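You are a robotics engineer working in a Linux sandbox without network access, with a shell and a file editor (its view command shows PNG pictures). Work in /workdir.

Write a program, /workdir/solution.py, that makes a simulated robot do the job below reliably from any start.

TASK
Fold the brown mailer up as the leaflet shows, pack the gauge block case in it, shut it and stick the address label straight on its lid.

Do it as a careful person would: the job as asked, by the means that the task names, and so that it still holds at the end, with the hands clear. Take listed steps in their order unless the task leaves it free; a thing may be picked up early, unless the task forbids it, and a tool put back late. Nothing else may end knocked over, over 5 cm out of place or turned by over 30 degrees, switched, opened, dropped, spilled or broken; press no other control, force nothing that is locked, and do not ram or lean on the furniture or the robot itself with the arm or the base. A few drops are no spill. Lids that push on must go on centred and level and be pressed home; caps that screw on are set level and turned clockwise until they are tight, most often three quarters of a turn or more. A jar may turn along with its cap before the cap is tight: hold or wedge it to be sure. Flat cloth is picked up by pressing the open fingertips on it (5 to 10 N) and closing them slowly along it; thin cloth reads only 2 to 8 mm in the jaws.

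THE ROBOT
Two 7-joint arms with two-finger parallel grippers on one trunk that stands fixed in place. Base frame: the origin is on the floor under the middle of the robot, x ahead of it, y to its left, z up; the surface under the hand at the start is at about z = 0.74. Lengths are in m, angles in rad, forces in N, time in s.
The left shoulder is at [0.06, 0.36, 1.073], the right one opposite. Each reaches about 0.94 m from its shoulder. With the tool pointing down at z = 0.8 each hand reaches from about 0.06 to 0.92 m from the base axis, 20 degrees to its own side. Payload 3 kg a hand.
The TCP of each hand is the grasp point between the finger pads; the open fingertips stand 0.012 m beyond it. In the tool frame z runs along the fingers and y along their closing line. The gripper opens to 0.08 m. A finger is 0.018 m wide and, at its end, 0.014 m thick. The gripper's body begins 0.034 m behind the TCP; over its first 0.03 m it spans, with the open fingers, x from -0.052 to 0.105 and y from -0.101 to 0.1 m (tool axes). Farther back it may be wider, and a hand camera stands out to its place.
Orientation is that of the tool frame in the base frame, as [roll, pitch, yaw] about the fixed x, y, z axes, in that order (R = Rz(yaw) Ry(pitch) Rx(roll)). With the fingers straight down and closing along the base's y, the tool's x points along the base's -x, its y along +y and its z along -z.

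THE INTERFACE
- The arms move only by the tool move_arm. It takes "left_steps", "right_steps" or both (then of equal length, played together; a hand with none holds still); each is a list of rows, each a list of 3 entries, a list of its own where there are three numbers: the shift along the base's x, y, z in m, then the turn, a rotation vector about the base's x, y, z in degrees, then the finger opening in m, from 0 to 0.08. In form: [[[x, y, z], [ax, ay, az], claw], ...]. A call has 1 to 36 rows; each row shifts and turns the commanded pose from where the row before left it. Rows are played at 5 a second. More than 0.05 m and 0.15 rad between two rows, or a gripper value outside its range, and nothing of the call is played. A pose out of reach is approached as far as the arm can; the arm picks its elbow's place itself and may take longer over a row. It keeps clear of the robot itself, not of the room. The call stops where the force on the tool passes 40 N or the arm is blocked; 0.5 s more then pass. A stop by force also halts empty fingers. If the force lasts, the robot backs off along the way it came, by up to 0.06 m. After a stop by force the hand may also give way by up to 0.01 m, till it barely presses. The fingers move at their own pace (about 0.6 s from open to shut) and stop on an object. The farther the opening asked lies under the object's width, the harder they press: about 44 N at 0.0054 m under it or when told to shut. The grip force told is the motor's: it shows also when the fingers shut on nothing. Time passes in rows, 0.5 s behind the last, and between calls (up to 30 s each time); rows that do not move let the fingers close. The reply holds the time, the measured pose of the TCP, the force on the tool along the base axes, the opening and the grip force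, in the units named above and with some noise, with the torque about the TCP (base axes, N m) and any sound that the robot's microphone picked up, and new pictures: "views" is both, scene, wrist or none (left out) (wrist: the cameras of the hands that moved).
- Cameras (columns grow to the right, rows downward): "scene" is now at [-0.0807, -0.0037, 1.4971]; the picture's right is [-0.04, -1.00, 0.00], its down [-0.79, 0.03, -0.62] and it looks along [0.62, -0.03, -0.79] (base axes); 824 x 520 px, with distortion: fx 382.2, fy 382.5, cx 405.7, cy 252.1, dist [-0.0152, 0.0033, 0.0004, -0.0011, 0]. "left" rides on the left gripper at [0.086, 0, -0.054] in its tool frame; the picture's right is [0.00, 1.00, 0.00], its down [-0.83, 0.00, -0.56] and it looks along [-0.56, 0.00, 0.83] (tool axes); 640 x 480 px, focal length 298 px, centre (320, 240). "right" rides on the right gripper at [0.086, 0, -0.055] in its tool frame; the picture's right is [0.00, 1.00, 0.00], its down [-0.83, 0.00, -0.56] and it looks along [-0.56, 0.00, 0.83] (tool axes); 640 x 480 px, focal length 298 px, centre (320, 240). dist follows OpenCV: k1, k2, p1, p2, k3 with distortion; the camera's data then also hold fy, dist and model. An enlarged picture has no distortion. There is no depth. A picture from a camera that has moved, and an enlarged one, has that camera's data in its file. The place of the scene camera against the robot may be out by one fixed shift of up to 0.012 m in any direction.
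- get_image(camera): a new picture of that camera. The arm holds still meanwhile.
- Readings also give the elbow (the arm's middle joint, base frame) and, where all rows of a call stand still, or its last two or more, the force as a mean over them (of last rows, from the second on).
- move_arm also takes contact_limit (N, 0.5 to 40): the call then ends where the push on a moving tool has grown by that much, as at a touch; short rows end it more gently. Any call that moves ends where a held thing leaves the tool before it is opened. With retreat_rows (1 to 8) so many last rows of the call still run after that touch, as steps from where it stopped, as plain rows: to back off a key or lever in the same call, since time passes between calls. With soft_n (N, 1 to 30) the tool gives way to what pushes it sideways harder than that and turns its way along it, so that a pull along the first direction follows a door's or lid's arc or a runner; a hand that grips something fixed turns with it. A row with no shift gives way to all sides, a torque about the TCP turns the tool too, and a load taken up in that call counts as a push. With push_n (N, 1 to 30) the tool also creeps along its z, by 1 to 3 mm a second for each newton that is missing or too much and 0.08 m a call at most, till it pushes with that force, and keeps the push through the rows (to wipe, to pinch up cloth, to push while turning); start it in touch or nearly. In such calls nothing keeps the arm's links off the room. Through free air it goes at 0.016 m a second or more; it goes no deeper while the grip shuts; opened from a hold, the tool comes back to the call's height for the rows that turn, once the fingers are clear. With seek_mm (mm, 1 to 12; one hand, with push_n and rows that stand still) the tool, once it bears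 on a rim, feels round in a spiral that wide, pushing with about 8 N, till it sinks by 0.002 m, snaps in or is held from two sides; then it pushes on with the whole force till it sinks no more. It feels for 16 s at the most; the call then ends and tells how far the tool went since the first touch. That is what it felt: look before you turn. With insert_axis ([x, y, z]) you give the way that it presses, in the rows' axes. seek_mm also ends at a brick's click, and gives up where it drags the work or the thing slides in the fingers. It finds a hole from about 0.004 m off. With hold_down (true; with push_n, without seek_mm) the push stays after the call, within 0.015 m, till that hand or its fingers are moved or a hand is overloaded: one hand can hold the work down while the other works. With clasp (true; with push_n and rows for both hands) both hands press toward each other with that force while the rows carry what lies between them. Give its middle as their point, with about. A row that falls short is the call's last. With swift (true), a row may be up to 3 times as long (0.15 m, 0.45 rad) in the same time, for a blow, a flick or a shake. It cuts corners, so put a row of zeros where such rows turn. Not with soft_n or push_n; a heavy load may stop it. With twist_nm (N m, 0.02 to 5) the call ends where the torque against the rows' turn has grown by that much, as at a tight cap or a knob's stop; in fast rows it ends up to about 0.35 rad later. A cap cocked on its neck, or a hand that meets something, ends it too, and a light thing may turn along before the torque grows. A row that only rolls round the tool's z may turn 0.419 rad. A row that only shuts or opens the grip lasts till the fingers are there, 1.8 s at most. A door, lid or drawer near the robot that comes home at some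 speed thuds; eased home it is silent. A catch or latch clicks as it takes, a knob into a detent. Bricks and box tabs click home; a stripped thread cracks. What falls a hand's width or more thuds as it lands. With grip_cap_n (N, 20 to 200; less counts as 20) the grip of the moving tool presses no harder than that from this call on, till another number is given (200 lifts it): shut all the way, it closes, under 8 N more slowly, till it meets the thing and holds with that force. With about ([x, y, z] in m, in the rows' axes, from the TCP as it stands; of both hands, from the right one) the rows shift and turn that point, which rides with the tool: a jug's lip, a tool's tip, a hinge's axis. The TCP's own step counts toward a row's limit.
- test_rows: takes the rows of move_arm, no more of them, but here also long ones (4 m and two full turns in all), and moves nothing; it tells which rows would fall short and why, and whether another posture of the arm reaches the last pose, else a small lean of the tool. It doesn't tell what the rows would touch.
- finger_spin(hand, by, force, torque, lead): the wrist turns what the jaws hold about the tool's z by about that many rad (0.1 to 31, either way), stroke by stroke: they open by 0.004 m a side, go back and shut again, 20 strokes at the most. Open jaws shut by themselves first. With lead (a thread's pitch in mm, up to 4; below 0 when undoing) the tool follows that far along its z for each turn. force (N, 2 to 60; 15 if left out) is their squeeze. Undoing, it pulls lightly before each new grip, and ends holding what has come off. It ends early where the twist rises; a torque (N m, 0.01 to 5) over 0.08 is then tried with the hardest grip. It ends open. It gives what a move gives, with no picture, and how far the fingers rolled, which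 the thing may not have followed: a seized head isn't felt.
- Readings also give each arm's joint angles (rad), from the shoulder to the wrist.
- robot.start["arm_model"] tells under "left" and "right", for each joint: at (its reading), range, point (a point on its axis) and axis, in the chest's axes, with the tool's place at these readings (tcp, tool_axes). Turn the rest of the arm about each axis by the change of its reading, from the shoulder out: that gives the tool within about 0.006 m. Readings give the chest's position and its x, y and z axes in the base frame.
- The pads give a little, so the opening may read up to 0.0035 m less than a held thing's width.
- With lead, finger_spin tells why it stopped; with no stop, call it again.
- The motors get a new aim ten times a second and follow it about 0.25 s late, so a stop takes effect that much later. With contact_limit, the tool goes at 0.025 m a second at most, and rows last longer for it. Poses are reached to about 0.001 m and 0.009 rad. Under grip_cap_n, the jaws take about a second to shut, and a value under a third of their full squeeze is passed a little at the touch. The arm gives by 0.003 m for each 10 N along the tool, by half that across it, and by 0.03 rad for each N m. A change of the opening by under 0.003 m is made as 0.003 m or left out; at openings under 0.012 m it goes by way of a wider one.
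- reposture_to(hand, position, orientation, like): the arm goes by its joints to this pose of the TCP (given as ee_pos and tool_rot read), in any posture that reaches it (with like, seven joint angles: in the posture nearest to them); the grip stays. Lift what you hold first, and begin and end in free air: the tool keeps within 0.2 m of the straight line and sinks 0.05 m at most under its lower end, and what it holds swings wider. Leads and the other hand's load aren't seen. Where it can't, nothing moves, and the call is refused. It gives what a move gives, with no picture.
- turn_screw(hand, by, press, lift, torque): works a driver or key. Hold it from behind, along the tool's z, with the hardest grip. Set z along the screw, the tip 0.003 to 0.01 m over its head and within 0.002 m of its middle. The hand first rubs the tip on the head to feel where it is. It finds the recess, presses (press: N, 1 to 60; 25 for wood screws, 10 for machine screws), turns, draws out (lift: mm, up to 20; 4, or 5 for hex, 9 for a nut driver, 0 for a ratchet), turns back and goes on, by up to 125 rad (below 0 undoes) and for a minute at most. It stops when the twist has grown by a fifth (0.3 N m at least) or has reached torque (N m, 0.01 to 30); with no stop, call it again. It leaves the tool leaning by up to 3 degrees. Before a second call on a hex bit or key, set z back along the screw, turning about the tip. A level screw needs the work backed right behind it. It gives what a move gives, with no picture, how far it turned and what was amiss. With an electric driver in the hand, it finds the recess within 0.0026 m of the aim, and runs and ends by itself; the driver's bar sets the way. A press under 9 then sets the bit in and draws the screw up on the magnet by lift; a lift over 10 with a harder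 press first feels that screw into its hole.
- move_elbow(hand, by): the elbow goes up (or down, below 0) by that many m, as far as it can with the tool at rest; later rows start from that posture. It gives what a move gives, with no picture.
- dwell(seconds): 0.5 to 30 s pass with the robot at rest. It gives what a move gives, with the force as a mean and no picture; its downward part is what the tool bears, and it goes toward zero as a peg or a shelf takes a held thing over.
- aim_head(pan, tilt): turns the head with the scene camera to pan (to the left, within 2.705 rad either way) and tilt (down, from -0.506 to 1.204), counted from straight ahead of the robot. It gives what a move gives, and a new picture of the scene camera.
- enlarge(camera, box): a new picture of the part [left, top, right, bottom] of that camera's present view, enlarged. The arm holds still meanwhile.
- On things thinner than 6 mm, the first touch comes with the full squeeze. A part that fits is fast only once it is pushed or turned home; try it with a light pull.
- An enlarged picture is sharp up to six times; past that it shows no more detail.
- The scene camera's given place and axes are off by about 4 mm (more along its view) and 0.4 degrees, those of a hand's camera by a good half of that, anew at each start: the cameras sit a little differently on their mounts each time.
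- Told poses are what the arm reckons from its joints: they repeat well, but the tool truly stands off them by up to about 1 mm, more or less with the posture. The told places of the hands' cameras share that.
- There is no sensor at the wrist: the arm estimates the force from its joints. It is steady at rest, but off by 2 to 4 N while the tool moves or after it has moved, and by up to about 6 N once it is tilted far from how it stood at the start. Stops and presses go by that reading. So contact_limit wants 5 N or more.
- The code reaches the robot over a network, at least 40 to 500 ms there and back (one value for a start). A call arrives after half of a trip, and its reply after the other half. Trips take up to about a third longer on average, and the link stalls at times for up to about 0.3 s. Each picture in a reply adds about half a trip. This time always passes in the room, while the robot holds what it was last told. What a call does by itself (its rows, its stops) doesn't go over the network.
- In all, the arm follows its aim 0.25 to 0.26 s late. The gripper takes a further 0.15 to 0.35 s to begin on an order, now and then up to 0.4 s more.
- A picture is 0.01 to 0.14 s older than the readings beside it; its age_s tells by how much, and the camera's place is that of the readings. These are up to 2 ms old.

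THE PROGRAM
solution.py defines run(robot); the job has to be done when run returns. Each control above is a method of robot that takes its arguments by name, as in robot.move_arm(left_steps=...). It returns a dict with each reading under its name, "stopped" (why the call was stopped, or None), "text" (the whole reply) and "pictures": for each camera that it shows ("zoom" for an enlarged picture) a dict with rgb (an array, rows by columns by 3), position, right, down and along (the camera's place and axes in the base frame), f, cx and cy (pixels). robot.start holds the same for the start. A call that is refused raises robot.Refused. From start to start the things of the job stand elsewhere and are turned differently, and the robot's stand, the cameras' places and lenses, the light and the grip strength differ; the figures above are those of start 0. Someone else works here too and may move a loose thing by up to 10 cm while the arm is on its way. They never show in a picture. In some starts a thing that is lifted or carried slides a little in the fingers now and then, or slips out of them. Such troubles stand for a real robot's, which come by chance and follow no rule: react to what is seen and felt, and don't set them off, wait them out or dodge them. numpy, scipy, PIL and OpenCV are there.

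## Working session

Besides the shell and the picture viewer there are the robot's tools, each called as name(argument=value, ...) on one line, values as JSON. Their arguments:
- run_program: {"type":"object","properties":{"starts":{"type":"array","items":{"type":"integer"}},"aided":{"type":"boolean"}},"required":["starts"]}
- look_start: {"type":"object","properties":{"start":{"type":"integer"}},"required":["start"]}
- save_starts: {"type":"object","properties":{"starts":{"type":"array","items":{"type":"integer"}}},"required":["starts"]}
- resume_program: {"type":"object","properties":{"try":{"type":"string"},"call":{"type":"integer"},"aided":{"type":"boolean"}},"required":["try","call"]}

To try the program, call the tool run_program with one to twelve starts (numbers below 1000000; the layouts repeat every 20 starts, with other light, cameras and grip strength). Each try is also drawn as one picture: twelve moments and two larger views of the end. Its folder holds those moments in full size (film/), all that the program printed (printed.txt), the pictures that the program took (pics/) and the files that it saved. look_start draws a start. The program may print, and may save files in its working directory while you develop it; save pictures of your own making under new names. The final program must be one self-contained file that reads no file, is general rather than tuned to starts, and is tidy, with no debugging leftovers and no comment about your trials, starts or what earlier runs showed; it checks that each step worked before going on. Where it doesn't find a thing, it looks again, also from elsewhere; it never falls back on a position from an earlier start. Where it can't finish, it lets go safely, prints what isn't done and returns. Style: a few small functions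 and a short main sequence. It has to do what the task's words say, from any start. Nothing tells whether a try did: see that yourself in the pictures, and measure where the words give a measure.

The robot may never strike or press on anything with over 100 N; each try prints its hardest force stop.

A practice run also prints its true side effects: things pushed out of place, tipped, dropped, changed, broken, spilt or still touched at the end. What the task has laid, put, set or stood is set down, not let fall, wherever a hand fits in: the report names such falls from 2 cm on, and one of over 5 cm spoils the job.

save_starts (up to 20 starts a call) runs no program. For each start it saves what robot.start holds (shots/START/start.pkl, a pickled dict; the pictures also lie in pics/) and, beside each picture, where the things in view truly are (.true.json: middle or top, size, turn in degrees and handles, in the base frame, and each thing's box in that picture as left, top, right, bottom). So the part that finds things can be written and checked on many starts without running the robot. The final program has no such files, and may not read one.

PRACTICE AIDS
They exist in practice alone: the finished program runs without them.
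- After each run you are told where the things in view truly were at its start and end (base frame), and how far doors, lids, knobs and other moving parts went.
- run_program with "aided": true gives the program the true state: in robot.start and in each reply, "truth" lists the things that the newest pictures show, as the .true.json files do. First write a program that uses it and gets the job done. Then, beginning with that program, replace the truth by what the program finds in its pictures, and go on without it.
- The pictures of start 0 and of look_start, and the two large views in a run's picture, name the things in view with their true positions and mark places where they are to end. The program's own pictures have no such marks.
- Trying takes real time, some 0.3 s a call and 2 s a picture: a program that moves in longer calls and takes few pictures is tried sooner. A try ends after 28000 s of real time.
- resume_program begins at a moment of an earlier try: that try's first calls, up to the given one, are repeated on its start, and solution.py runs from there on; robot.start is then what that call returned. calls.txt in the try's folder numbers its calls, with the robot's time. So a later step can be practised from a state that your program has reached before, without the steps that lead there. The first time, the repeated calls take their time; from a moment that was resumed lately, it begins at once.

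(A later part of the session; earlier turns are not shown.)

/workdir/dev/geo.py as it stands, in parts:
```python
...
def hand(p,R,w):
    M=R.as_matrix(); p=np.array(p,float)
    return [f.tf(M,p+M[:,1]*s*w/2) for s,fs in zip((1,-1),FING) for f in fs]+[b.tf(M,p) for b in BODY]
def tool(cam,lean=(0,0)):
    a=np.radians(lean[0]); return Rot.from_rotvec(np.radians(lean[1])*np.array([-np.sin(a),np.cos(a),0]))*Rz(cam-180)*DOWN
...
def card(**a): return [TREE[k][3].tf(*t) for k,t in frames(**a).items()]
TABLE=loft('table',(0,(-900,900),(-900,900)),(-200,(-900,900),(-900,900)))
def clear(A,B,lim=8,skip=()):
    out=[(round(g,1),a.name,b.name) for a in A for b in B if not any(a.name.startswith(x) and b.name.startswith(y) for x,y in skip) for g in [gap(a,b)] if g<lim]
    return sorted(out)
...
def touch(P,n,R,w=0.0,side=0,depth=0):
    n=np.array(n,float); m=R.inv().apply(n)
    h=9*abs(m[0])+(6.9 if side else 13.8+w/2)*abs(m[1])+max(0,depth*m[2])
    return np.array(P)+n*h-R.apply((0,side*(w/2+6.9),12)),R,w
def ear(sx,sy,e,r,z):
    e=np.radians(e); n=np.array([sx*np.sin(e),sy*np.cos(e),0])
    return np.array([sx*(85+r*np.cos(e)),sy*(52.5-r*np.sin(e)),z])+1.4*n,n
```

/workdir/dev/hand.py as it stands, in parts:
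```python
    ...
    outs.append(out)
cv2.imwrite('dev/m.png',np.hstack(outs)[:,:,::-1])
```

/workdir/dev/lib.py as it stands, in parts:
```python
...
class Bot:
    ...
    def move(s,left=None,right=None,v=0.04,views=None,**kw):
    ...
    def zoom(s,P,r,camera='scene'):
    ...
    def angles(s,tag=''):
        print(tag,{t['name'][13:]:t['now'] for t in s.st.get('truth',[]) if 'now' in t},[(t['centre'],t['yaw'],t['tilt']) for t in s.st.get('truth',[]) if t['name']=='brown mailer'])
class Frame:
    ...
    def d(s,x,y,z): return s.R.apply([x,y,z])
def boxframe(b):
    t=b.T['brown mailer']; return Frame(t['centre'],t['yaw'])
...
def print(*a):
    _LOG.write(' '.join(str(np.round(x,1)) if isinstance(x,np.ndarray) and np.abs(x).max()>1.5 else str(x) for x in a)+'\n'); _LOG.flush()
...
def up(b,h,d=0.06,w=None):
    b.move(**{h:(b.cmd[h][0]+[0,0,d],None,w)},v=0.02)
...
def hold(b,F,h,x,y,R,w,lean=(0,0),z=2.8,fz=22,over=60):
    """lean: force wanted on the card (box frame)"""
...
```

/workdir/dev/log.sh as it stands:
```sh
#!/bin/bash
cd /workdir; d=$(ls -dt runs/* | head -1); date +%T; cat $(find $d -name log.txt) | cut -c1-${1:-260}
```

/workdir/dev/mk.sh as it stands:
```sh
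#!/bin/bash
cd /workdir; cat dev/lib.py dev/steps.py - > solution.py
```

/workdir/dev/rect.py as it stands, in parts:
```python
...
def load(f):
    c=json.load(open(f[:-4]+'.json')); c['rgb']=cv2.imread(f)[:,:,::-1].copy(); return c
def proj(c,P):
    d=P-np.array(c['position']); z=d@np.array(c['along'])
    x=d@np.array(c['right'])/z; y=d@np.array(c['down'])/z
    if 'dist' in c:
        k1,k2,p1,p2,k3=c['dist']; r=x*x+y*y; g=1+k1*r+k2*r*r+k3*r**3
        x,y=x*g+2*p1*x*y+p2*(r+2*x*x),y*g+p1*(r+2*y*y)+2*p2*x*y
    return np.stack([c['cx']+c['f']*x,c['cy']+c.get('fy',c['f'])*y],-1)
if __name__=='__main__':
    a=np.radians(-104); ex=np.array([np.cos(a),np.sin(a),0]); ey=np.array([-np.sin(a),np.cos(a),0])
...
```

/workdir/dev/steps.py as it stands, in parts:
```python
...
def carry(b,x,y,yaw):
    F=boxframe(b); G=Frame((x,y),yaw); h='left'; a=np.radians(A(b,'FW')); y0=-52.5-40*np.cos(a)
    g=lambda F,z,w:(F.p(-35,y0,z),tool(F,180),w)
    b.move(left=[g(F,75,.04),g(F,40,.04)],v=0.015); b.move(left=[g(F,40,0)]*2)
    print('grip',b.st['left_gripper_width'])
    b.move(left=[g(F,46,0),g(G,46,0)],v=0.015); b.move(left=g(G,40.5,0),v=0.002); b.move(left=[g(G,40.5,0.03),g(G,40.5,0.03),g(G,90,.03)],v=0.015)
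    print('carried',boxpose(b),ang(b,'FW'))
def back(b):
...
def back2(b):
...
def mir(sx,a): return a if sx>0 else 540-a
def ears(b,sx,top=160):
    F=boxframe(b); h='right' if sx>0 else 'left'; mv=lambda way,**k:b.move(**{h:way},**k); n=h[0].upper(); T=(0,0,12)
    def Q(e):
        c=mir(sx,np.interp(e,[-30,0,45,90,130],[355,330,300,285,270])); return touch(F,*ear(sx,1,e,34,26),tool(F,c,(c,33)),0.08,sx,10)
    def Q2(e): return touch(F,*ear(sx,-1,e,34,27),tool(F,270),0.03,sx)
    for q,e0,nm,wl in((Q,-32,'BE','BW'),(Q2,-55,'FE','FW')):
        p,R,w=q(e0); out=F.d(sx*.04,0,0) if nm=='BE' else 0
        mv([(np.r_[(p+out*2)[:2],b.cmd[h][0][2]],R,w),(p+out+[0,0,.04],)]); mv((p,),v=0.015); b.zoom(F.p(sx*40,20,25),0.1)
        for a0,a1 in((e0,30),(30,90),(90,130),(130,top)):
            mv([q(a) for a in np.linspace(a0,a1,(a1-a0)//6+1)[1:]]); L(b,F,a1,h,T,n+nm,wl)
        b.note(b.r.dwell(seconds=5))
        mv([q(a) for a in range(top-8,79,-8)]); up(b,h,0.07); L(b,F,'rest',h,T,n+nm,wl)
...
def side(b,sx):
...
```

View /workdir/start0/pics/000_scene.png

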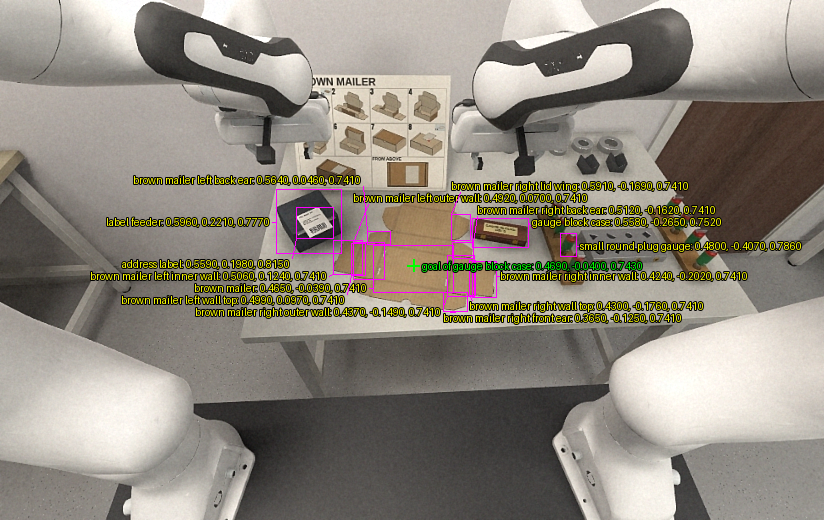

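```bash
cd /workdir; cat $(find runs/033_start0 -name log.txt) | cut -c1-200; cat $(find runs/034_start0 -name log.txt) | cut -c1-200; python3 -c "
import pickle
s=pickle.load(open('shots/0/start.pkl','rb'))
print(s.keys())
for h in ('left','right'):
  print(s['arm_model'][h])
"; cat shots/0/pics/000_scene.true.json | head -c 3000
```

```text
30 RBE=28.5 BW=None [155.5  77.9  26.3] [-2.4  3.8  0.1] ([0.377, -0.021, 0.742], -90.0, 0)
90 RBE=94.7 BW=None [139.7  31.9  26.2] [0.5 2.2 0.1] ([0.376, -0.02, 0.742], -90.0, 0)
130 RBE=135.9 BW=None [118.2  20.1  26.2] [0.7 0.8 0.6] ([0.376, -0.02, 0.741], -90.0, 0)
160 RBE=159.3 BW=81.1 [101.6  32.   26.2] [-0.3 -1.5 -0.3] ([0.376, -0.02, 0.741], -90.0, 0)
rest RBE=92.8 BW=None [143.9  36.6  96.4] [-1.6  0.7 -1.8] ([0.376, -0.02, 0.742], -90.0, 0)
30 RFE=27.4 FW=95.5 [120.3 -48.9  24.7] [-1.7 -2.9 -0.7] ([0.377, -0.02, 0.742], -90.0, 0)
90 RFE=40.6 FW=101.3 [106.2 -17.2  27.4] [19.1 -1.8  7.4] ([0.395, -0.011, 0.744], -84.0, 2)
STOPPED stopped in row 5 (left hand): the force on the tool passed its limit at 40 N (the readings
grip 0.0024 [-0.2 -1.5  6.6] ([0.378, -0.024, 0.742], -90.0, 0)
30 RBE=29.0 BW=90.5 [156.6  76.9  26.3] [-0.9  3.  -0.4] ([0.377, -0.024, 0.742], -90.0, 0)
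90 RBE=88.8 BW=92.7 [141.4  31.1  26.4] [2.  1.6 0.1] ([0.377, -0.023, 0.742], -90.0, 1)
130 RBE=131.1 BW=89.8 [118.6  19.1  25.8] [ 0.8  0.8 -1.1] ([0.378, -0.023, 0.742], -89.0, 0)
OFF right [-0.01   -0.013   0.0001] 0.2 ['right hand out of reach, approached as far as the arm can: row 2 (row 2: the arm would meet the other arm; short by 0.004 m and 0.0 rad)']
dict_keys(['stopped', 'text', 'clock', 'left_ee_pos', 'left_tool_rot', 'left_contact_force', 'left_moment', 'left_gripper_width', 'left_finger_force', 'left_joint angles', 'left_elbow', 'right_ee_pos', 'right_tool_rot', 'right_contact_force', 'right_moment', 'right_gripper_width', 'right_finger_force', 'right_joint angles', 'right_elbow', 'chest position', 'chest axes', 'head pan, tilt', 'pictures', 'arm_model'])
{'at': [0.19879, -0.05899, 0.08762, 2.26247, 0.00628, 0.93724, 0.28205], 'range': [[-2.86234, 2.86234], [-1.72788, 1.72788], [-2.86234, 2.86234], [0.10472, 3.03687], [-2.86234, 2.86234], [-0.57596, 3.12414], [-3.64774, 2.07694]], 'point': [[0.06, 0.36, 0.0], [0.06, 0.36, 0.0], [0.0417, 0.3637, 0.3155], [0.1207, 0.3404, 0.3203], [0.4648, 0.24, 0.1597], [0.4648, 0.24, 0.1597], [0.5494, 0.2155, 0.0527]], 'axis': [[0.0, 0.0, -1.0], [0.1974, 0.9803, 0.0], [0.0578, -0.0116, -0.9983], [0.2823, 0.9593, 0.0052], [-0.7744, 0.2247, 0.5915], [0.2787, 0.9604, 0.0001], [-0.0006, 0.0001, 1.0]], 'slides': [False, False, False, False, False, False, False], 'tcp': [0.5494, 0.2155, -0.0473], 'tool_axes': [[-1.0, 0.0004, -0.0006], [0.0004, 1.0, -0.0001], [0.0006, -0.0001, -1.0]]}
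{'at': [0.20839, -0.28938, 0.15446, 2.44625, 0.05341, 0.98314, 0.32795], 'range': [[-2.86234, 2.86234], [-1.72788, 1.72788], [-2.86234, 2.86234], [0.10472, 3.03687], [-2.86234, 2.86234], [-0.57596, 3.12414], [-3.64774, 2.07694]], 'point': [[0.06, -0.36, 0.0], [0.06, -0.36, 0.0], [-0.0282, -0.3787, 0.3029], [0.0456, -0.3501, 0.3261], [0.3899, -0.2286, 0.1814], [0.3899, -0.2286, 0.1814], [0.4732, -0.2004, 0.0743]], 'axis': [[0.0, 0.0, 1.0], [-0.2069, 0.9784, 0.0], [-0.2792, -0.059, 0.9584], [-0.3486, 0.9362, -0.0439], [0.7876, 0.2672, -0.5553], [-0.321, 0.9471, 0.0006], [-0.0012, 0.0002, -1.0]], 'slides': [False, False, False, False, False, False, False], 'tcp': [0.473, -0.2004, -0.0257], 'tool_axes': [[-1.0, 0.0012, 0.0012], [0.0012, 1.0, 0.0002], [-0.0012, 0.0002, -1.0]]}
{"time_s": 0.0, "things": [{"name": "brown mailer", "centre": [0.465, -0.039, 0.741], "size": [0.176, 0.105, 0.003], "yaw": -104.0, "tilt": 0, "foot_top_z": [0.74, 0.743], "box": [373, 245, 453, 292]}, {"name": "gauge block case", "centre": [0.558, -0.265, 0.752], "size": [0.135, 0.052, 0.024], "yaw": -106.0, "tilt": 0, "foot_top_z": [0.74, 0.764], "box": [472, 218, 528, 247]}, {"name": "brown mailer inside", "top": [0.469, -0.04, 0.743], "size": [0.132, 0.078], "yaw": -104.0}, {"name": "address label", "centre": [0.559, 0.198, 0.815], "size": [0.06, 0.08, 0.0], "yaw": -59.0, "tilt": 0, "foot_top_z": [0.815, 0.816], "box": [296, 207, 333, 238]}, {"name": "label feeder", "centre": [0.596, 0.221, 0.777], "size": [0.12, 0.118, 0.075], "yaw": -59.0, "tilt": 0, "foot_top_z": [0.74, 0.815], "box": [276, 189, 341, 253]}, {"name": "brown mailer left inner wall", "centre": [0.506, 0.124, 0.741], "handles": [[0.51, 0.139, 0.741]], "moves": "turns", "axis": [0.97, -0.24, 0.0], "pivot": [0.5, 0.1, 0.741], "now": 0.0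, "shut_open": [90.0, 0.0], "box": [333, 240, 362, 274]}, {"name": "brown mailer right wall top", "centre": [0.43, -0.176, 0.741], "moves": "turns", "axis": [-0.97, 0.24, 0.0], "pivot": [0.431, -0.172, 0.741], "now": 0.0, "shut_open": [90.0, 0.0], "box": [469, 260, 475, 295]}, {"name": "brown mailer right inner wall", "centre": [0.424, -0.202, 0.741], "handles": [[0.42, -0.218, 0.741]], "moves": "turns", "axis": [-0.97, 0.24, 0.0], "pivot": [0.429, -0.179, 0.741], "now": 0.0, "shut_open": [90.0, 0.0], "box": [472, 261, 496, 297]}, {"name": "brown mailer right back ear", "centre": [0.512, -0.162, 0.741], "handles": [[0.504, -0.179, 0.741]], "moves": "turns", "axis": [-0.97, 0.24, 0.0], "pivot": [0.519, -0.141, 0.741], "now": 0.0, "shut_open": [90.0, 0.0], "box": [452, 242, 473, 258]}, {"name": "brown mailer left wall top", "centre": [0.499, 0.097, 0.741], "moves": "turns", "axis": [0.97, -0.24, 0.0], "pivot": [0.498, 0.094, 0.741], "now": 0.0, "shut_open": [90.0, 0.0], "box": [351, 243, 365, 275]}, {"name": "brown mailer right outer wall", "centre": [0.437, -0.149, 0.741], "moves": "turns", "axis": [-0.97, 0.24, 0.0], "pivot": [0.443, -0.125, 0.741], "now": -0.0, "shut_open": [90.0, 0.0], "box": [447, 255, 474, 296]}, {"name": "brown mailer left outer wall", "centre": [0.492, 0.07, 0.741], "moves": "turns", "axis": [0.97, -0.24, 0.0], "pivot": [0.486, 0.046, 0.741], "now": -0.0, "shut_open": [90.0, 0.0], "box": [353, 242, 384, 279]}, {"name": "small round plug gauge", "centre": [0.48, -0.407, 0.786], "size": [0.023, 0.023, 0.082], "yaw": -90.0, "tilt": 0, "foot_top_z": [0.745, 0.827], "box": [560, 233, 576, 256]}, {"name": "brown mailer right lid wing", "centre": [0.591, -0.169, 0.741], "handles": [[0.598, -0.185, 0.741]], "moves": "turns", "axis": [-0.97, 0.24, 0.0], "pivot":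 [0.592, -0.151, 0.741], "now": 0.0, "shut_open": [90.0, 0.0], "box": [451, 214, 470, 240]}, {"name": "brown mailer left back ear", "centre": [0.564, 0.046, 0.741], "handles":
```

```bash
cd /workdir/dev; cat > tmp.py <<'E'
from geo import *
for w in (0,30,50):
  print('w',w)
  for e in (-55,-30,0,30,60,90,110,130,150):
    p,R,_=touch(*ear(1,-1,e,38,11),tool(270),w,1 if w else 0)
    C=card(FW=88,BW=87,RBE=92,RFE=e,LFE=-30,LBE=-12)
    print(e,np.round(p),clear(hand(p,R,w),C+[TABLE],4))
E
python3 tmp.py | cut -c1-250
```

```text
w 0
-55 [ 92. -94.  23.] [(np.float64(-3.7), 'fin-', 'RFE'), (np.float64(-1.1), 'tip-', 'RFE')]
-30 [110. -85.  23.] [(np.float64(-1.7), 'fin-', 'RFE'), (np.float64(-1.1), 'tip-', 'RFE')]
0 [123. -63.  23.] [(np.float64(-3.0), 'fin+', 'RFE'), (np.float64(-1.5), 'fin-', 'RFE'), (np.float64(-0.9), 'tip+', 'RFE'), (np.float64(-0.9), 'tip-', 'RFE')]
30 [126. -47.  23.] [(np.float64(-7.4), 'fin+', 'RFE'), (np.float64(-1.1), 'tip+', 'RFE')]
60 [119. -29.  23.] [(np.float64(-5.1), 'fin+', 'RFE'), (np.float64(-1.0), 'tip+', 'RFE')]
90 [100. -14.  23.] [(np.float64(-7.6), 'fin+', 'RFE'), (np.float64(-0.6), 'tip+', 'RFE')]
110 [ 88. -11.  23.] [(np.float64(-5.1), 'fin+', 'RFE'), (np.float64(-0.1), 'tip+', 'RFE')]
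130 [ 74. -12.  23.] [(np.float64(-2.4), 'fin+', 'RFE'), (np.float64(0.3), 'tip+', 'RFE')]
150 [ 60. -20.  23.] [(np.float64(-0.2), 'fin+', 'RFE'), (np.float64(0.4), 'tip+', 'RFE')]
w 30
-55 [119. -91.  23.] [(np.float64(-0.5), 'tip+', 'RFE'), (np.float64(2.0), 'fin+', 'RFE')]
-30 [133. -82.  23.] [(np.float64(-0.8), 'tip+', 'RFE'), (np.float64(0.7), 'fin+', 'RFE')]
0 [145. -63.  23.] [(np.float64(-3.0), 'fin+', 'RFE'), (np.float64(-0.9), 'tip+', 'RFE')]
30 [146. -44.  23.] [(np.float64(-5.6), 'fin+', 'RFE'), (np.float64(-1.1), 'tip+', 'RFE')]
60 [136. -26.  23.] [(np.float64(-4.0), 'fin+', 'RFE'), (np.float64(-1.0), 'tip+', 'RFE')]
90 [115. -15.  23.] [(np.float64(-7.6), 'fin+', 'RFE'), (np.float64(-0.5), 'tip+', 'RFE')]
110 [104. -13.  23.] [(np.float64(-5.7), 'fin+', 'RFE'), (np.float64(-0.1), 'tip+', 'RFE')]
130 [ 92. -15.  23.] [(np.float64(-3.4), 'fin+', 'RFE'), (np.float64(0.3), 'tip+', 'RFE')]
150 [ 80. -23.  23.] [(np.float64(-1.2), 'fin+', 'RFE'), (np.float64(0.4), 'tip+', 'RFE')]
w 50
-55 [129. -91.  23.] [(np.float64(-0.5), 'tip+', 'RFE'), (np.float64(2.0), 'fin+', 'RFE')]
-30 [143. -82.  23.] [(np.float64(-0.8), 'tip+', 'RFE'), (np.float64(0.7), 'fin+', 'RFE')]
0 [155. -63.  23.] [(np.float64(-3.0), 'fin+', 'RFE'), (np.float64(-0.9), 'tip+', 'RFE')]
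30 [156. -44.  23.] [(np.float64(-5.6), 'fin+', 'RFE'), (np.float64(-1.1), 'tip+', 'RFE')]
60 [146. -26.  23.] [(np.float64(-4.0), 'fin+', 'RFE'), (np.float64(-1.0), 'tip+', 'RFE')]
90 [125. -15.  23.] [(np.float64(-7.6), 'fin+', 'RFE'), (np.float64(-0.5), 'tip+', 'RFE')]
110 [114. -13.  23.] [(np.float64(-5.7), 'fin+', 'RFE'), (np.float64(-0.1), 'tip+', 'RFE')]
130 [102. -15.  23.] [(np.float64(-3.4), 'fin+', 'RFE'), (np.float64(0.3), 'tip+', 'RFE')]
150 [ 90. -23.  23.] [(np.float64(-1.2), 'fin+', 'RFE'), (np.float64(0.4), 'tip+', 'RFE')]
```

```bash
cd /workdir/dev; sed -i 's/out=\[(round(g,1),a.name,b.name)/out=[(round(float(g),1),a.name,b.name)/' geo.py; cat > tmp.py <<'E'
from geo import *
for w,lean in ((0,(340,20)),(0,(325,24))):
  print('w',w)
  for e in (-55,-30,0,30,60,90,110,130,150):
    p,R,_=touch(*ear(1,-1,e,37,14),tool(270,lean),w,1 if w else 0)
    C=card(FW=88,BW=87,RBE=92,RFE=e,LFE=-30,LBE=-12)
    print(e,np.round(p),clear(hand(p,R,w),C+[TABLE],5))
E
python3 tmp.py | cut -c1-250
```

```text
w 0
-55 [ 96. -94.  25.] [(-5.1, 'tip-', 'RFE'), (-4.5, 'fin-', 'RFE')]
-30 [113. -86.  25.] [(-1.7, 'tip-', 'RFE'), (-1.0, 'fin-', 'RFE'), (4.6, 'tip+', 'RFE')]
0 [126. -65.  25.] [(-0.2, 'tip-', 'RFE'), (-0.1, 'tip+', 'RFE'), (1.7, 'fin+', 'RFE'), (1.7, 'fin-', 'RFE')]
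30 [129. -49.  25.] [(-0.4, 'tip+', 'RFE'), (3.8, 'fin+', 'RFE')]
60 [122. -30.  25.] [(-0.2, 'tip+', 'RFE')]
90 [103. -17.  25.] [(0.1, 'tip+', 'RFE'), (2.9, 'fin+', 'RFE')]
110 [ 92. -13.  25.] [(0.3, 'tip+', 'RFE'), (2.5, 'fin+', 'RFE')]
130 [ 78. -14.  25.] [(0.5, 'tip+', 'RFE'), (2.2, 'fin+', 'RFE')]
150 [ 65. -22.  25.] [(0.6, 'tip+', 'RFE'), (1.4, 'fin+', 'RFE')]
w 0
-55 [ 96. -96.  25.] [(-3.9, 'tip-', 'RFE'), (-3.1, 'fin-', 'RFE')]
-30 [113. -88.  25.] [(-0.4, 'tip-', 'RFE'), (1.5, 'fin-', 'RFE')]
0 [126. -66.  25.] [(-0.2, 'tip-', 'RFE'), (0.2, 'tip+', 'RFE'), (4.4, 'fin-', 'RFE'), (4.5, 'fin+', 'RFE')]
30 [128. -50.  25.] [(-0.4, 'tip+', 'RFE'), (4.9, 'tip-', 'ROW')]
60 [122. -31.  25.] [(-0.2, 'tip+', 'RFE'), (4.8, 'tip-', 'ROW')]
90 [104. -18.  25.] [(0.1, 'tip+', 'RFE'), (2.2, 'fin+', 'RFE'), (4.8, 'tip-', 'ROW')]
110 [ 92. -15.  25.] [(0.3, 'tip+', 'RFE'), (0.4, 'fin+', 'RFE'), (4.8, 'tip-', 'ROW')]
130 [ 79. -16.  25.] [(-0.6, 'fin+', 'RFE'), (0.5, 'tip+', 'RFE'), (4.8, 'tip-', 'B'), (4.8, 'tip-', 'ROW')]
150 [ 65. -23.  25.] [(-1.5, 'fin+', 'RFE'), (0.1, 'tip+', 'RFE'), (4.3, 'body', 'RFE'), (4.8, 'mid', 'RFE'), (4.8, 'tip-', 'B')]
```

```bash
cd /workdir; python3 - <<'E'
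s=open('dev/steps.py').read()
s=s.replace("def Q2(e): return touch(F,*ear(sx,-1,e,34,27),tool(F,270),0.03,sx)","def Q2(e): return touch(F,*ear(sx,-1,e,37,14),tool(F,270,(mir(sx,np.interp(e,[-45,30],[290,340])),20)))")
s=s.replace("(Q2,-55,'FE','FW')","(Q2,-50,'FE','FW')").replace("def ears(b,sx,top=160)","def ears(b,sx,top=154)")
s+='''
def hold_flap(b,sx):
    F=boxframe(b); h='right' if sx>0 else 'left'; c=mir(sx,0)
    hold(b,F,h,sx*160,0,tool(F,c,(c,27)),0.06,(0,0),fz=20,over=70)
def q(b,t=''):
    print(t,*[x for h in ('left','right') for x in (h[0],np.round(b.st[h+'_joint angles'],2).tolist(),np.round(b.st[h+'_elbow'],2).tolist())])
'''
open('dev/steps.py','w').write(s)
E
dev/mk.sh <<'E'
def run(robot):
    b=Bot(robot); b.zoom(np.array([.38,-.02,.76]),0.25); q(b)
    ears(b,1); q(b); up(b,'left',0.08); hold_flap(b,1); q(b); ears(b,-1); q(b)
    side(b,-1); q(b)
E
```

```text
(no output)
```

resume_program(try="032_start0", call=56, aided=true)

```text
start 0: the program crashed; ended at 211 s after 30 calls; force stops 1, the hardest at 40 N; side effects: parcel label is still touched; mailer right inner is still touched; picture: runs/035_start0/film.png
truly, at the start (base frame, m): brown mailer middle [0.465, -0.039, 0.741], turned -104.0 degrees; gauge block case middle [0.558, -0.265, 0.752], turned -106.0 degrees; brown mailer inside top [0.469, -0.04, 0.743], turned -104.0 degrees; address label middle [0.559, 0.198, 0.815], turned -59.0 degrees; label feeder middle [0.596, 0.221, 0.777], turned -59.0 degrees; brown mailer left inner wall middle [0.506, 0.124, 0.741], turned to 0.0 degrees (shut 90.0, open 0.0); brown mailer right wall top middle [0.43, -0.176, 0.741], turned to 0.0 degrees (shut 90.0, open 0.0); brown mailer right inner wall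 middle [0.424, -0.202, 0.741], turned to 0.0 degrees (shut 90.0, open 0.0); brown mailer right back ear middle [0.512, -0.162, 0.741], turned to 0.0 degrees (shut 90.0, open 0.0); brown mailer left wall top middle [0.499, 0.097, 0.741], turned to 0.0 degrees (shut 90.0, open 0.0); brown mailer right outer wall middle [0.437, -0.149, 0.741], turned to -0.0 degrees (shut 90.0, open 0.0); brown mailer left outer wall middle [0.492, 0.07, 0.741], turned to -0.0 degrees (shut 90.0, open 0.0); small round plug gauge middle [0.48, -0.407, 0.786], turned -90.0 degrees; brown mailer right lid wing middle [0.591, -0.169, 0.741], turned to 0.0 degrees (shut 90.0, open 0.0); brown mailer left back ear middle [0.564, 0.046, 0.741], turned to 0.0 degrees (shut 90.0, open 0.0); brown mailer right front ear middle [0.365, -0.125, 0.741], turned to -0.0 degrees (shut 90.0, open 0.0)
truly, at the end (base frame, m): brown mailer middle [0.377, -0.02, 0.741], turned -90.0 degrees; gauge block case middle [0.558, -0.265, 0.752], turned -106.0 degrees; brown mailer inside top [0.381, -0.02, 0.743], turned -90.0 degrees; address label middle [0.559, 0.198, 0.815], turned -59.0 degrees; brown mailer right wall top middle [0.378, -0.161, 0.742], turned to -0.5 degrees (shut 90.0, open 0.0); brown mailer right inner wall middle [0.378, -0.188, 0.741], turned to 0.5 degrees (shut 90.0, open 0.0); brown mailer right outer wall middle [0.377, -0.133, 0.742], turned to 0.0 degrees (shut 90.0, open 0.0); brown mailer right back ear middle [0.411, -0.105, 0.768], turned to 90.0 degrees (shut 90.0, open 0.0); brown mailer right front ear middle [0.346, -0.106, 0.766], turned to 89.0 degrees (shut 90.0, open 0.0); brown mailer left lid wing middle [0.445, 0.075, 0.841], turned to 0.2 degrees (shut 90.0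, open 0.0); label feeder middle [0.596, 0.221, 0.777], turned -59.0 degrees; brown mailer right lid wing middle [0.446, -0.115, 0.841], turned to 0.1 degrees (shut 90.0, open 0.0); brown mailer left back ear middle [0.438, 0.087, 0.764], turned to -12.0 degrees (shut 90.0, open 0.0); brown mailer left inner wall middle [0.376, 0.148, 0.742], turned to 0.6 degrees (shut 90.0, open 0.0); brown mailer back wall middle [0.434, -0.02, 0.766], turned to 80.3 degrees (shut 90.0, open 0.0); brown mailer front wall middle [0.323, -0.02, 0.766], turned to 86.7 degrees (shut 90.0, open 0.0)
truly, parts that move: brown mailer left inner wall turns from 90 (shut) to 0 (open) degrees: 0 at the start, 0 to 0.8 on the way, 0.6 at the end; brown mailer right wall top turns from 90 (shut) to 0 (open) degrees: 0 at the start, -0.5 to 0.9 on the way, -0.5 at the end; brown mailer right inner wall turns from 90 (shut) to 0 (open) degrees: 0 at the start, 0 to 0.5 on the way, 0.5 at the end; brown mailer right back ear turns from 90 (shut) to 0 (open) degrees: 0 at the start, -12.1 to 154 on the way, 90 at the end; brown mailer left wall top turns from 90 (shut) to 0 (open) degrees: 0 at the start, -0.7 to 0 on the way, -0.6 at the end; brown mailer right outer wall turns from 90 (shut) to 0 (open) degrees: -0 at the start, -0 to -0 on the way, 0 at the end; brown mailer left outer wall turns from 90 (shut) to 0 (open) degrees: -0 at the start, -0 to 0.1 on the way, 0 at the end; brown mailer right lid wing turns from 90 (shut) to 0 (open) degrees: 0 at the start, 0 to 0.1 on the way, 0.1 at the end
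Traceback (most recent call last):
  File "solution.py", line 290, in run
    ears(b,1); q(b); up(b,'left',0.08); hold_flap(b,1); q(b); ears(b,-1); q(b)
                                                              ~~~~^^^^^^
  File "solution.py", line 246, in ears
    mv([(np.r_[(p+out*2)[:2],b.cmd[h][0][2]],R,w),(p+out+[0,0,.04],)]); mv((p,),v=0.015); b.zoom(F.p(sx*40,20,25),0.1)
    ~~^^^^^^^^^^^^^^^^^^^^^^^^^^^^^^^^^^^^^^^^^^^^^^^^^^^^^^^^^^^^^^^^
  File "solution.py", line 240, in <lambda>
    F=boxframe(b); h='right' if sx>0 else 'left'; mv=lambda way,**k:b.move(**{h:way},**k); n=h[0].upper(); T=(0,0,12)
                                                                    ~~~~~~^^^^^^^^^^^^^^^
  File "solution.py", line 52, in move
    if s.strict: raise SystemError('stopped')
                 ^^^^^^^^^^^^^^^^^^^^^^^^^^^^
SystemError: stopped
```

```bash
cd /workdir; dev/log.sh 220
```

```text
14:28:19
 l [0.18, 0.4, 0.42, 2.56, 1.77, 0.24, -2.77] [0.24, 0.29, 1.33] r [-0.02, 0.66, 0.72, 1.55, -0.04, 1.56, -2.44] [0.3, -0.31, 1.28]
30 RBE=28.6 BW=91.7 [155.6  78.   26. ] [-0.7  2.4 -0.2] ([0.377, -0.021, 0.742], -90.0, 0)
90 RBE=93.2 BW=92.7 [140.3  32.2  26.2] [ 0.5  2.9 -0.3] ([0.376, -0.02, 0.741], -90.0, 0)
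130 RBE=135.3 BW=88.9 [117.9  20.1  26.3] [1.6 0.1 1.5] ([0.376, -0.02, 0.741], -90.0, 0)
154 RBE=154.0 BW=82.6 [104.5  28.7  26.6] [-0.  -0.6 -0.3] ([0.376, -0.02, 0.741], -90.0, 0)
rest RBE=90.0 BW=None [143.4  34.7  96.4] [-0.8  1.  -1.8] ([0.376, -0.02, 0.741], -90.0, 0)
30 RFE=33.0 FW=90.1 [123.6 -46.2  14.2] [-1.8 -2.2 -0.5] ([0.377, -0.02, 0.742], -90.0, 0)
90 RFE=91.3 FW=91.5 [ 99.1 -14.4  14.6] [ 1.9 -1.3 -0.2] ([0.378, -0.02, 0.742], -90.0, 0)
130 RFE=130.8 FW=91.7 [ 73.6 -11.7  14.4] [ 2.   0.2 -0.1] ([0.378, -0.02, 0.741], -90.0, 0)
154 RFE=152.1 FW=87.4 [ 57.8 -20.5  14.4] [ 1.3  2.1 -0.2] ([0.378, -0.02, 0.742], -90.0, 0)
rest RFE=89.0 FW=86.7 [103.9 -16.6  84.5] [-0.8  0.2 -1.7] ([0.377, -0.02, 0.742], -90.0, 0)
 l [0.18, 0.4, 0.42, 2.56, 1.77, 0.24, -2.77] [0.24, 0.29, 1.33] r [1.99, 0.2, -1.16, 2.74, 1.67, 0.3, -0.75] [0.09, -0.24, 1.38]
hold [-1.3  1.   1.4] [-0.3 -0.4 21.7] [-0.1 -1.2 -6.2]
 l [0.17, 0.1, 0.45, 2.72, 1.42, 0.34, -2.33] [0.16, 0.31, 1.38] r [1.54, 0.59, -0.96, 2.66, 1.86, 0.86, -2.64] [0.13, -0.15, 1.31]
STOPPED stopped in row 6 (left hand): the force on the tool passed its limit at 40 N (the readings
```

```bash
cd /workdir; cat dev/list.py; cat dev/list2.py; python3 - <<'E'
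import json,glob
names={}
for s in range(20):
    for f in glob.glob(f'shots/{s}/pics/*.true.json'):
        for t in json.load(open(f))['things']:
            if 'mailer ' not in t['name']: names.setdefault(t['name'],set()).add(s)
print({k:len(v) for k,v in names.items()})
E
```

```text
import json,glob,pickle
for s in range(20):
    T={}
    for c in ['scene','left','right']:
        for t in json.load(open(f'shots/{s}/pics/000_{c}.true.json'))['things']:
            T[t['name']]=t
    print('---',s)
    for k,t in T.items():
        if 'moves' in t: continue
        print('  ',k,t.get('centre',t.get('top')),t['size'],t['yaw'])
d=pickle.load(open('shots/0/start.pkl','rb'))
for k,v in d.items():
    if k!='pictures': print(k,v)
import json,glob,pickle,numpy as np,collections
D=collections.defaultdict(list)
for s in range(20):
    T={}
    for c in ['scene','left','right']:
        for t in json.load(open(f'shots/{s}/pics/000_{c}.true.json'))['things']:
            T[t['name']]=t
    m=T['brown mailer']; a=np.radians(m['yaw']); R=np.array([[np.cos(a),np.sin(a),0],[-np.sin(a),np.cos(a),0],[0,0,1]]); c=np.array(m['centre'])
    for k,t in T.items():
        if 'moves' in t:
            D[k].append(np.concatenate([R@(np.array(t['centre'])-c),R@(np.array(t['pivot'])-c),R@np.array(t['axis']),R@(np.array(t.get('handles',[c])[0])-c)]))
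np.set_printoptions(precision=4,suppress=True,linewidth=200)
for k,v in sorted(D.items()): print(k,len(v),np.mean(v,0))
{'brown mailer': 20, 'gauge block case': 20, 'address label': 20, 'label feeder': 18, 'small round plug gauge': 17, 'square plug gauge': 16, 'triangle plug gauge': 15, 'large round plug gauge': 11, 'gauge holder': 8}
```

```bash
cd /workdir; cat > dev/layouts.py <<'E'
import sys; sys.path.insert(0,'/workdir/dev')
from rect import *
import pickle
def truth(s):
    T={}
    for c in ['scene','left','right']:
        for t in json.load(open(f'/workdir/shots/{s}/pics/000_{c}.true.json'))['things']: T[t['name']]=t
    return T
if __name__=='__main__':
    S=360; out=[]
    for s in range(20):
        c=load(f'shots/{s}/pics/000_scene.png')
        Y,X=np.meshgrid(np.arange(0.5,-0.55,-1/S),np.arange(0.95,0.15,-1/S)); u=proj(c,np.stack([X,Y,X*0+.74],-1)).astype(np.float32)
        im=cv2.remap(c['rgb'][:,:,::-1].copy(),u[...,0],u[...,1],cv2.INTER_LINEAR)
        P=lambda x,y:(int((0.5-y)*S),int((0.95-x)*S))
        for x in np.arange(.2,.95,.1): cv2.line(im,P(x,.5),P(x,.48),(0,0,255),1); cv2.putText(im,f'{x:.1f}',P(x,.48),0,.3,(0,0,255))
        for y in np.arange(-.5,.5,.1): cv2.line(im,P(.15,y),P(.18,y),(0,0,255),1+(abs(y)<.01))
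        for k,t in truth(s).items():
            if 'size' in t and 'centre' in t:
                a=np.radians(t['yaw']); e=np.array([np.cos(a),np.sin(a)]); f=np.array([-e[1],e[0]])
                cv2.polylines(im,[np.array([P(*(t['centre'][:2]+i*e*t['size'][0]/2+j*f*t['size'][1]/2)) for i,j in((1,1),(1,-1),(-1,-1),(-1,1))])],True,(0,255,0),1)
        cv2.putText(im,str(s),(30,20),0,.7,(255,0,0),2); out.append(im)
    cv2.imwrite('dev/m.png',np.vstack([np.hstack(out[i:i+5]) for i in range(0,20,5)]))
E
python3 dev/layouts.py
```

```text
(no output)
```

View /workdir/dev/m.png

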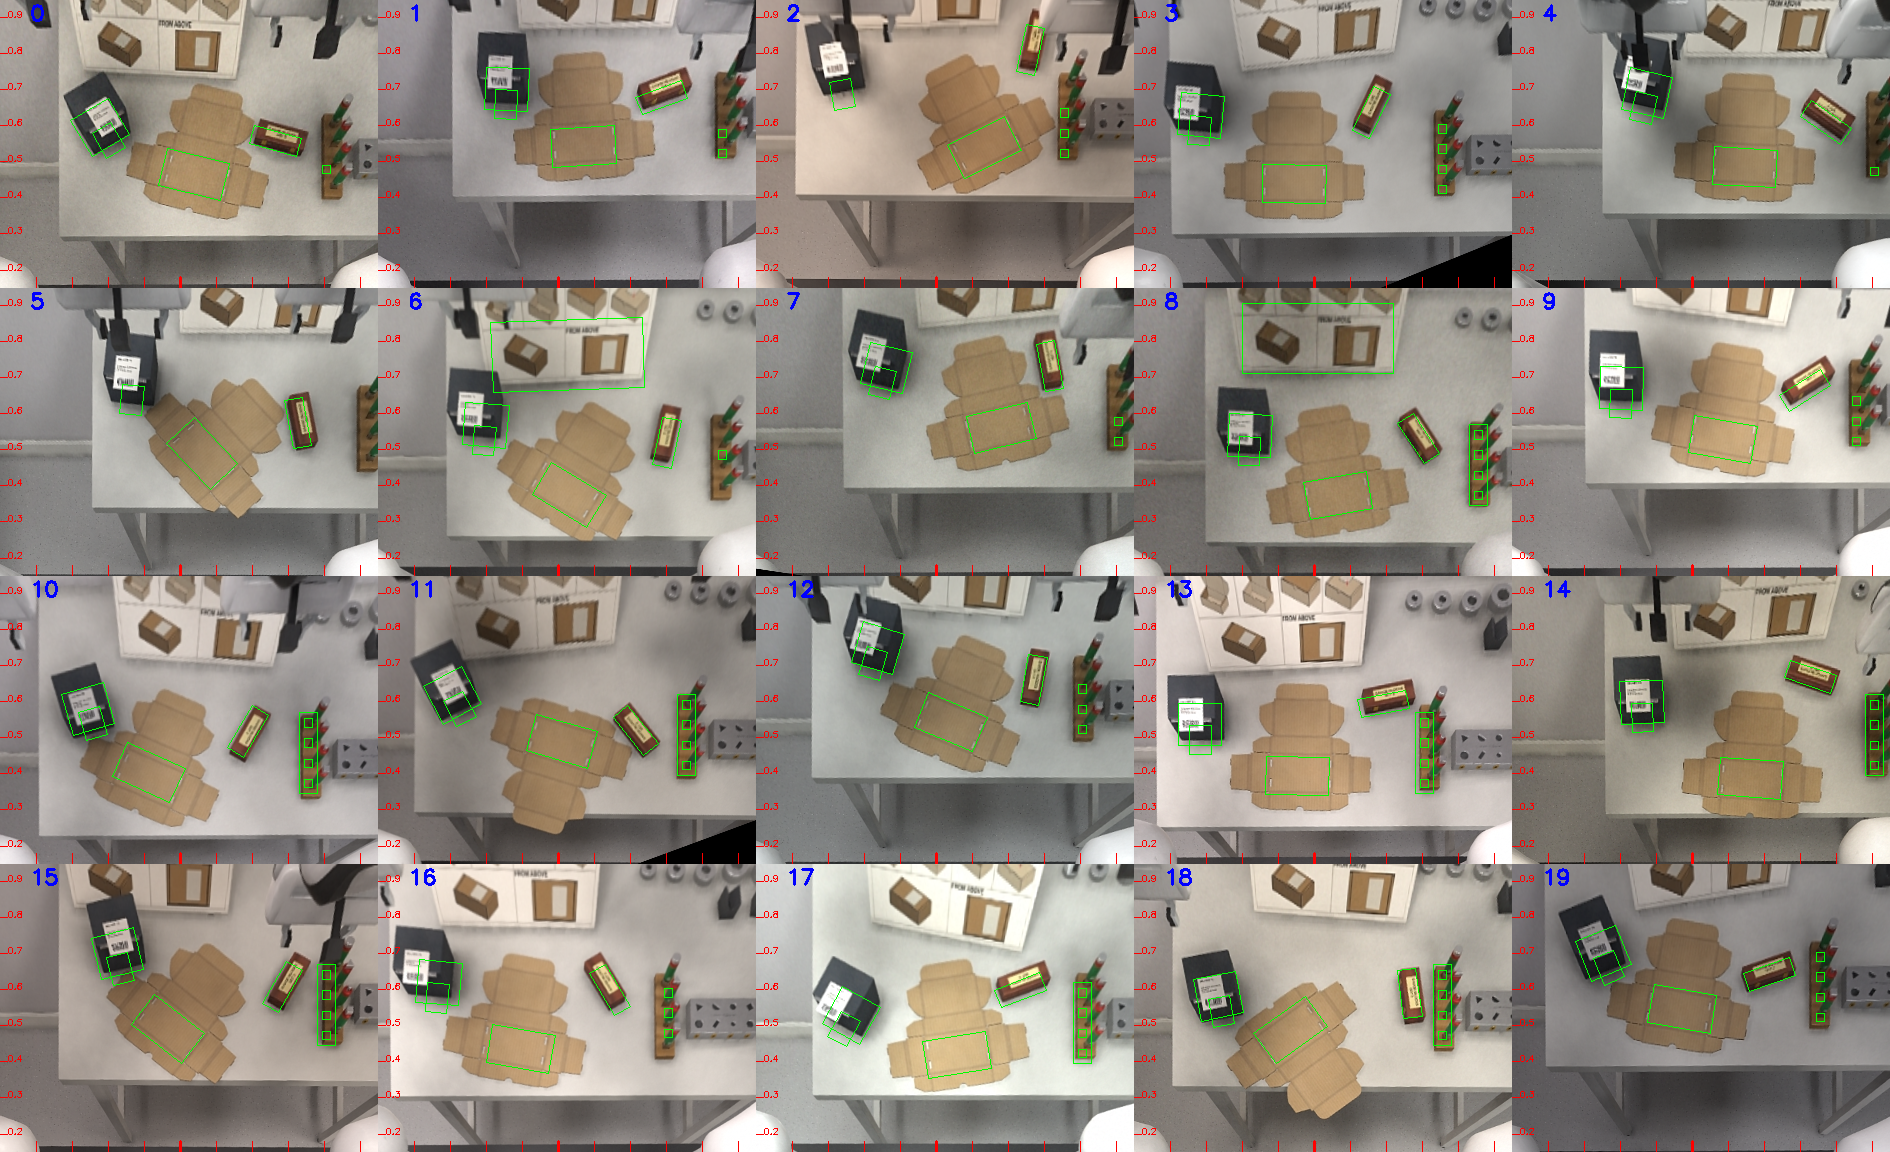

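```bash
cd /workdir; python3 - <<'E'
s=open('dev/steps.py').read()
s=s.replace("""p,R,w=q(e0); out=F.d(sx*.04,0,0) if nm=='BE' else 0
        mv([(np.r_[(p+out*2)[:2],b.cmd[h][0][2]],R,w),(p+out+[0,0,.04],)]); mv((p,),v=0.015); b.zoom(F.p(sx*40,20,25),0.1)""",
"""reach(b,h,q(e0)); b.zoom(F.p(sx*40,20,25),0.1)""")
s+='''
def reach(b,h,pose,back=0.06,v=0.015):
    p,R,w=pose; pre=p-R.apply([0,0,back])
    b.move(**{h:[(np.r_[pre[:2],max(pre[2],b.cmd[h][0][2])],R,w),(pre,)]}); b.move(**{h:(p,)},v=v)
'''
open('dev/steps.py','w').write(s)
E
grep -n "" runs/035_start0/calls.txt | sed -n '80,90p' | cut -c1-150
dev/mk.sh <<'E'
def run(robot):
    b=Bot(robot); b.zoom(np.array([.38,-.02,.76]),0.25); q(b); b.angles()
    ears(b,-1); q(b); b.zoom(np.array([.38,-.02,.76]),0.15); b.angles()
    side(b,-1); q(b)
E
```

```text
80:80 201.7 s move_arm
81:81 202.9 s move_arm
82:82 204.7 s move_arm
83:83 206.1 s move_arm
84:84 207.2 s move_arm
85:85 209.2 s move_arm
86:86 211.0 s dwell
```

resume_program(try="035_start0", call=84, aided=true)

```text
start 0: the program crashed; ended at 214 s after 5 calls; force stops 1, the hardest at 40 N; side effects: mailer right inner is still touched; parcel label feed is still touched; picture: runs/036_start0/film.png
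truly, at the start (base frame, m): brown mailer middle [0.465, -0.039, 0.741], turned -104.0 degrees; gauge block case middle [0.558, -0.265, 0.752], turned -106.0 degrees; brown mailer inside top [0.469, -0.04, 0.743], turned -104.0 degrees; address label middle [0.559, 0.198, 0.815], turned -59.0 degrees; label feeder middle [0.596, 0.221, 0.777], turned -59.0 degrees; brown mailer left inner wall middle [0.506, 0.124, 0.741], turned to 0.0 degrees (shut 90.0, open 0.0); brown mailer right wall top middle [0.43, -0.176, 0.741], turned to 0.0 degrees (shut 90.0, open 0.0); brown mailer right inner wall middle [0.424, -0.202, 0.741], turned to 0.0 degrees (shut 90.0, open 0.0); brown mailer right back ear middle [0.512, -0.162, 0.741], turned to 0.0 degrees (shut 90.0, open 0.0); brown mailer left wall top middle [0.499, 0.097, 0.741], turned to 0.0 degrees (shut 90.0, open 0.0); brown mailer right outer wall middle [0.437, -0.149, 0.741], turned to -0.0 degrees (shut 90.0, open 0.0); brown mailer left outer wall middle [0.492, 0.07, 0.741], turned to -0.0 degrees (shut 90.0, open 0.0); small round plug gauge middle [0.48, -0.407, 0.786], turned -90.0 degrees; brown mailer right lid wing middle [0.591, -0.169, 0.741], turned to 0.0 degrees (shut 90.0, open 0.0); brown mailer left back ear middle [0.564, 0.046, 0.741], turned to 0.0 degrees (shut 90.0, open 0.0); brown mailer right front ear middle [0.365, -0.125, 0.741], turned to -0.0 degrees (shut 90.0, open 0.0)
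truly, at the end (base frame, m): brown mailer middle [0.378, -0.02, 0.742], turned -90.0 degrees; brown mailer inside top [0.382, -0.02, 0.743], turned -90.0 degrees; address label middle [0.559, 0.198, 0.815], turned -59.0 degrees; brown mailer right wall top middle [0.378, -0.161, 0.742], turned to -0.5 degrees (shut 90.0, open 0.0); brown mailer right inner wall middle [0.378, -0.189, 0.741], turned to 0.5 degrees (shut 90.0, open 0.0); brown mailer right outer wall middle [0.378, -0.133, 0.742], turned to 0.0 degrees (shut 90.0, open 0.0); brown mailer right front ear middle [0.347, -0.106, 0.766], turned to 89.0 degrees (shut 90.0, open 0.0); brown mailer left back ear middle [0.438, 0.087, 0.764], turned to -12.0 degrees (shut 90.0, open 0.0); brown mailer right back ear middle [0.412, -0.105, 0.768], turned to 90.0 degrees (shut 90.0, open 0.0); brown mailer left lid wing middle [0.446, 0.074, 0.841], turned to 0.2 degrees (shut 90.0, open 0.0); brown mailer right lid wing middle [0.446, -0.115, 0.841], turned to 0.1 degrees (shut 90.0, open 0.0); brown mailer left outer wall middle [0.377, 0.093, 0.742], turned to 0.1 degrees (shut 90.0, open 0.0); brown mailer left wall top middle [0.377, 0.12, 0.742], turned to -0.6 degrees (shut 90.0, open 0.0); brown mailer left inner wall middle [0.377, 0.148, 0.742], turned to 0.6 degrees (shut 90.0, open 0.0); brown mailer lid middle [0.446, -0.02, 0.84], turned to 1.0 degrees (shut 90.0, open 0.0); brown mailer back wall middle [0.434, -0.02, 0.766], turned to 80.3 degrees (shut 90.0, open 0.0)
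truly, parts that move: brown mailer left inner wall turns from 90 (shut) to 0 (open) degrees: 0 at the start, 0 to 0.8 on the way, 0.6 at the end; brown mailer right wall top turns from 90 (shut) to 0 (open) degrees: 0 at the start, -0.5 to 0.9 on the way, -0.5 at the end; brown mailer right inner wall turns from 90 (shut) to 0 (open) degrees: 0 at the start, 0 to 0.6 on the way, 0.5 at the end; brown mailer right back ear turns from 90 (shut) to 0 (open) degrees: 0 at the start, -12.1 to 154 on the way, 90 at the end; brown mailer left wall top turns from 90 (shut) to 0 (open) degrees: 0 at the start, -0.7 to 0 on the way, -0.6 at the end; brown mailer right outer wall turns from 90 (shut) to 0 (open) degrees: -0 at the start, -0 to -0 on the way, 0 at the end; brown mailer left outer wall turns from 90 (shut) to 0 (open) degrees: -0 at the start, -0 to 0.1 on the way, 0.1 at the end; brown mailer right lid wing turns from 90 (shut) to 0 (open) degrees: 0 at the start, 0 to 0.1 on the way, 0.1 at the end
Traceback (most recent call last):
  File "solution.py", line 293, in run
    ears(b,-1); q(b); b.zoom(np.array([.38,-.02,.76]),0.15); b.angles()
    ~~~~^^^^^^
  File "solution.py", line 245, in ears
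    reach(b,h,q(e0)); b.zoom(F.p(sx*40,20,25),0.1)
    ~~~~~^^^^^^^^^^^
  File "solution.py", line 290, in reach
    b.move(**{h:[(np.r_[pre[:2],max(pre[2],b.cmd[h][0][2])],R,w),(pre,)]}); b.move(**{h:(p,)},v=v)
                                                                            ~~~~~~^^^^^^^^^^^^^^^^
  File "solution.py", line 52, in move
    if s.strict: raise SystemError('stopped')
                 ^^^^^^^^^^^^^^^^^^^^^^^^^^^^
SystemError: stopped
```

```bash
cd /workdir; dev/log.sh 220
```

```text
14:31:55
 l [0.17, 0.1, 0.45, 2.72, 1.42, 0.34, -2.33] [0.16, 0.31, 1.38] r [1.54, 0.59, -0.96, 2.66, 1.86, 0.86, -2.64] [0.13, -0.15, 1.31]
 BW=80 LBE=-12 LFE=-30 LIW=1 LLW=0 LOW=0 LWT=-1 RBE=90 RFE=89 RIW=0 RLW=0 ROW=-0 RWT=-0 ([0.377, -0.02, 0.742], -90.0, 0)
STOPPED stopped in row 4 (left hand): the force on the tool passed its limit at 40 N (the readings
```

```bash
cd /workdir; dev/mk.sh <<'E'
def run(robot):
    b=Bot(robot); z=lambda:(b.zoom(np.array([.38,-.05,.76]),0.2),b.angles())
    z(); carry(b,0.375,-0.06,-90); back(b); back2(b); z()
    ears(b,1); q(b); up(b,'left',0.08); hold_flap(b,1); z(); ears(b,-1); q(b); z()
    side(b,-1); q(b)
E
```

```text
(no output)
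```

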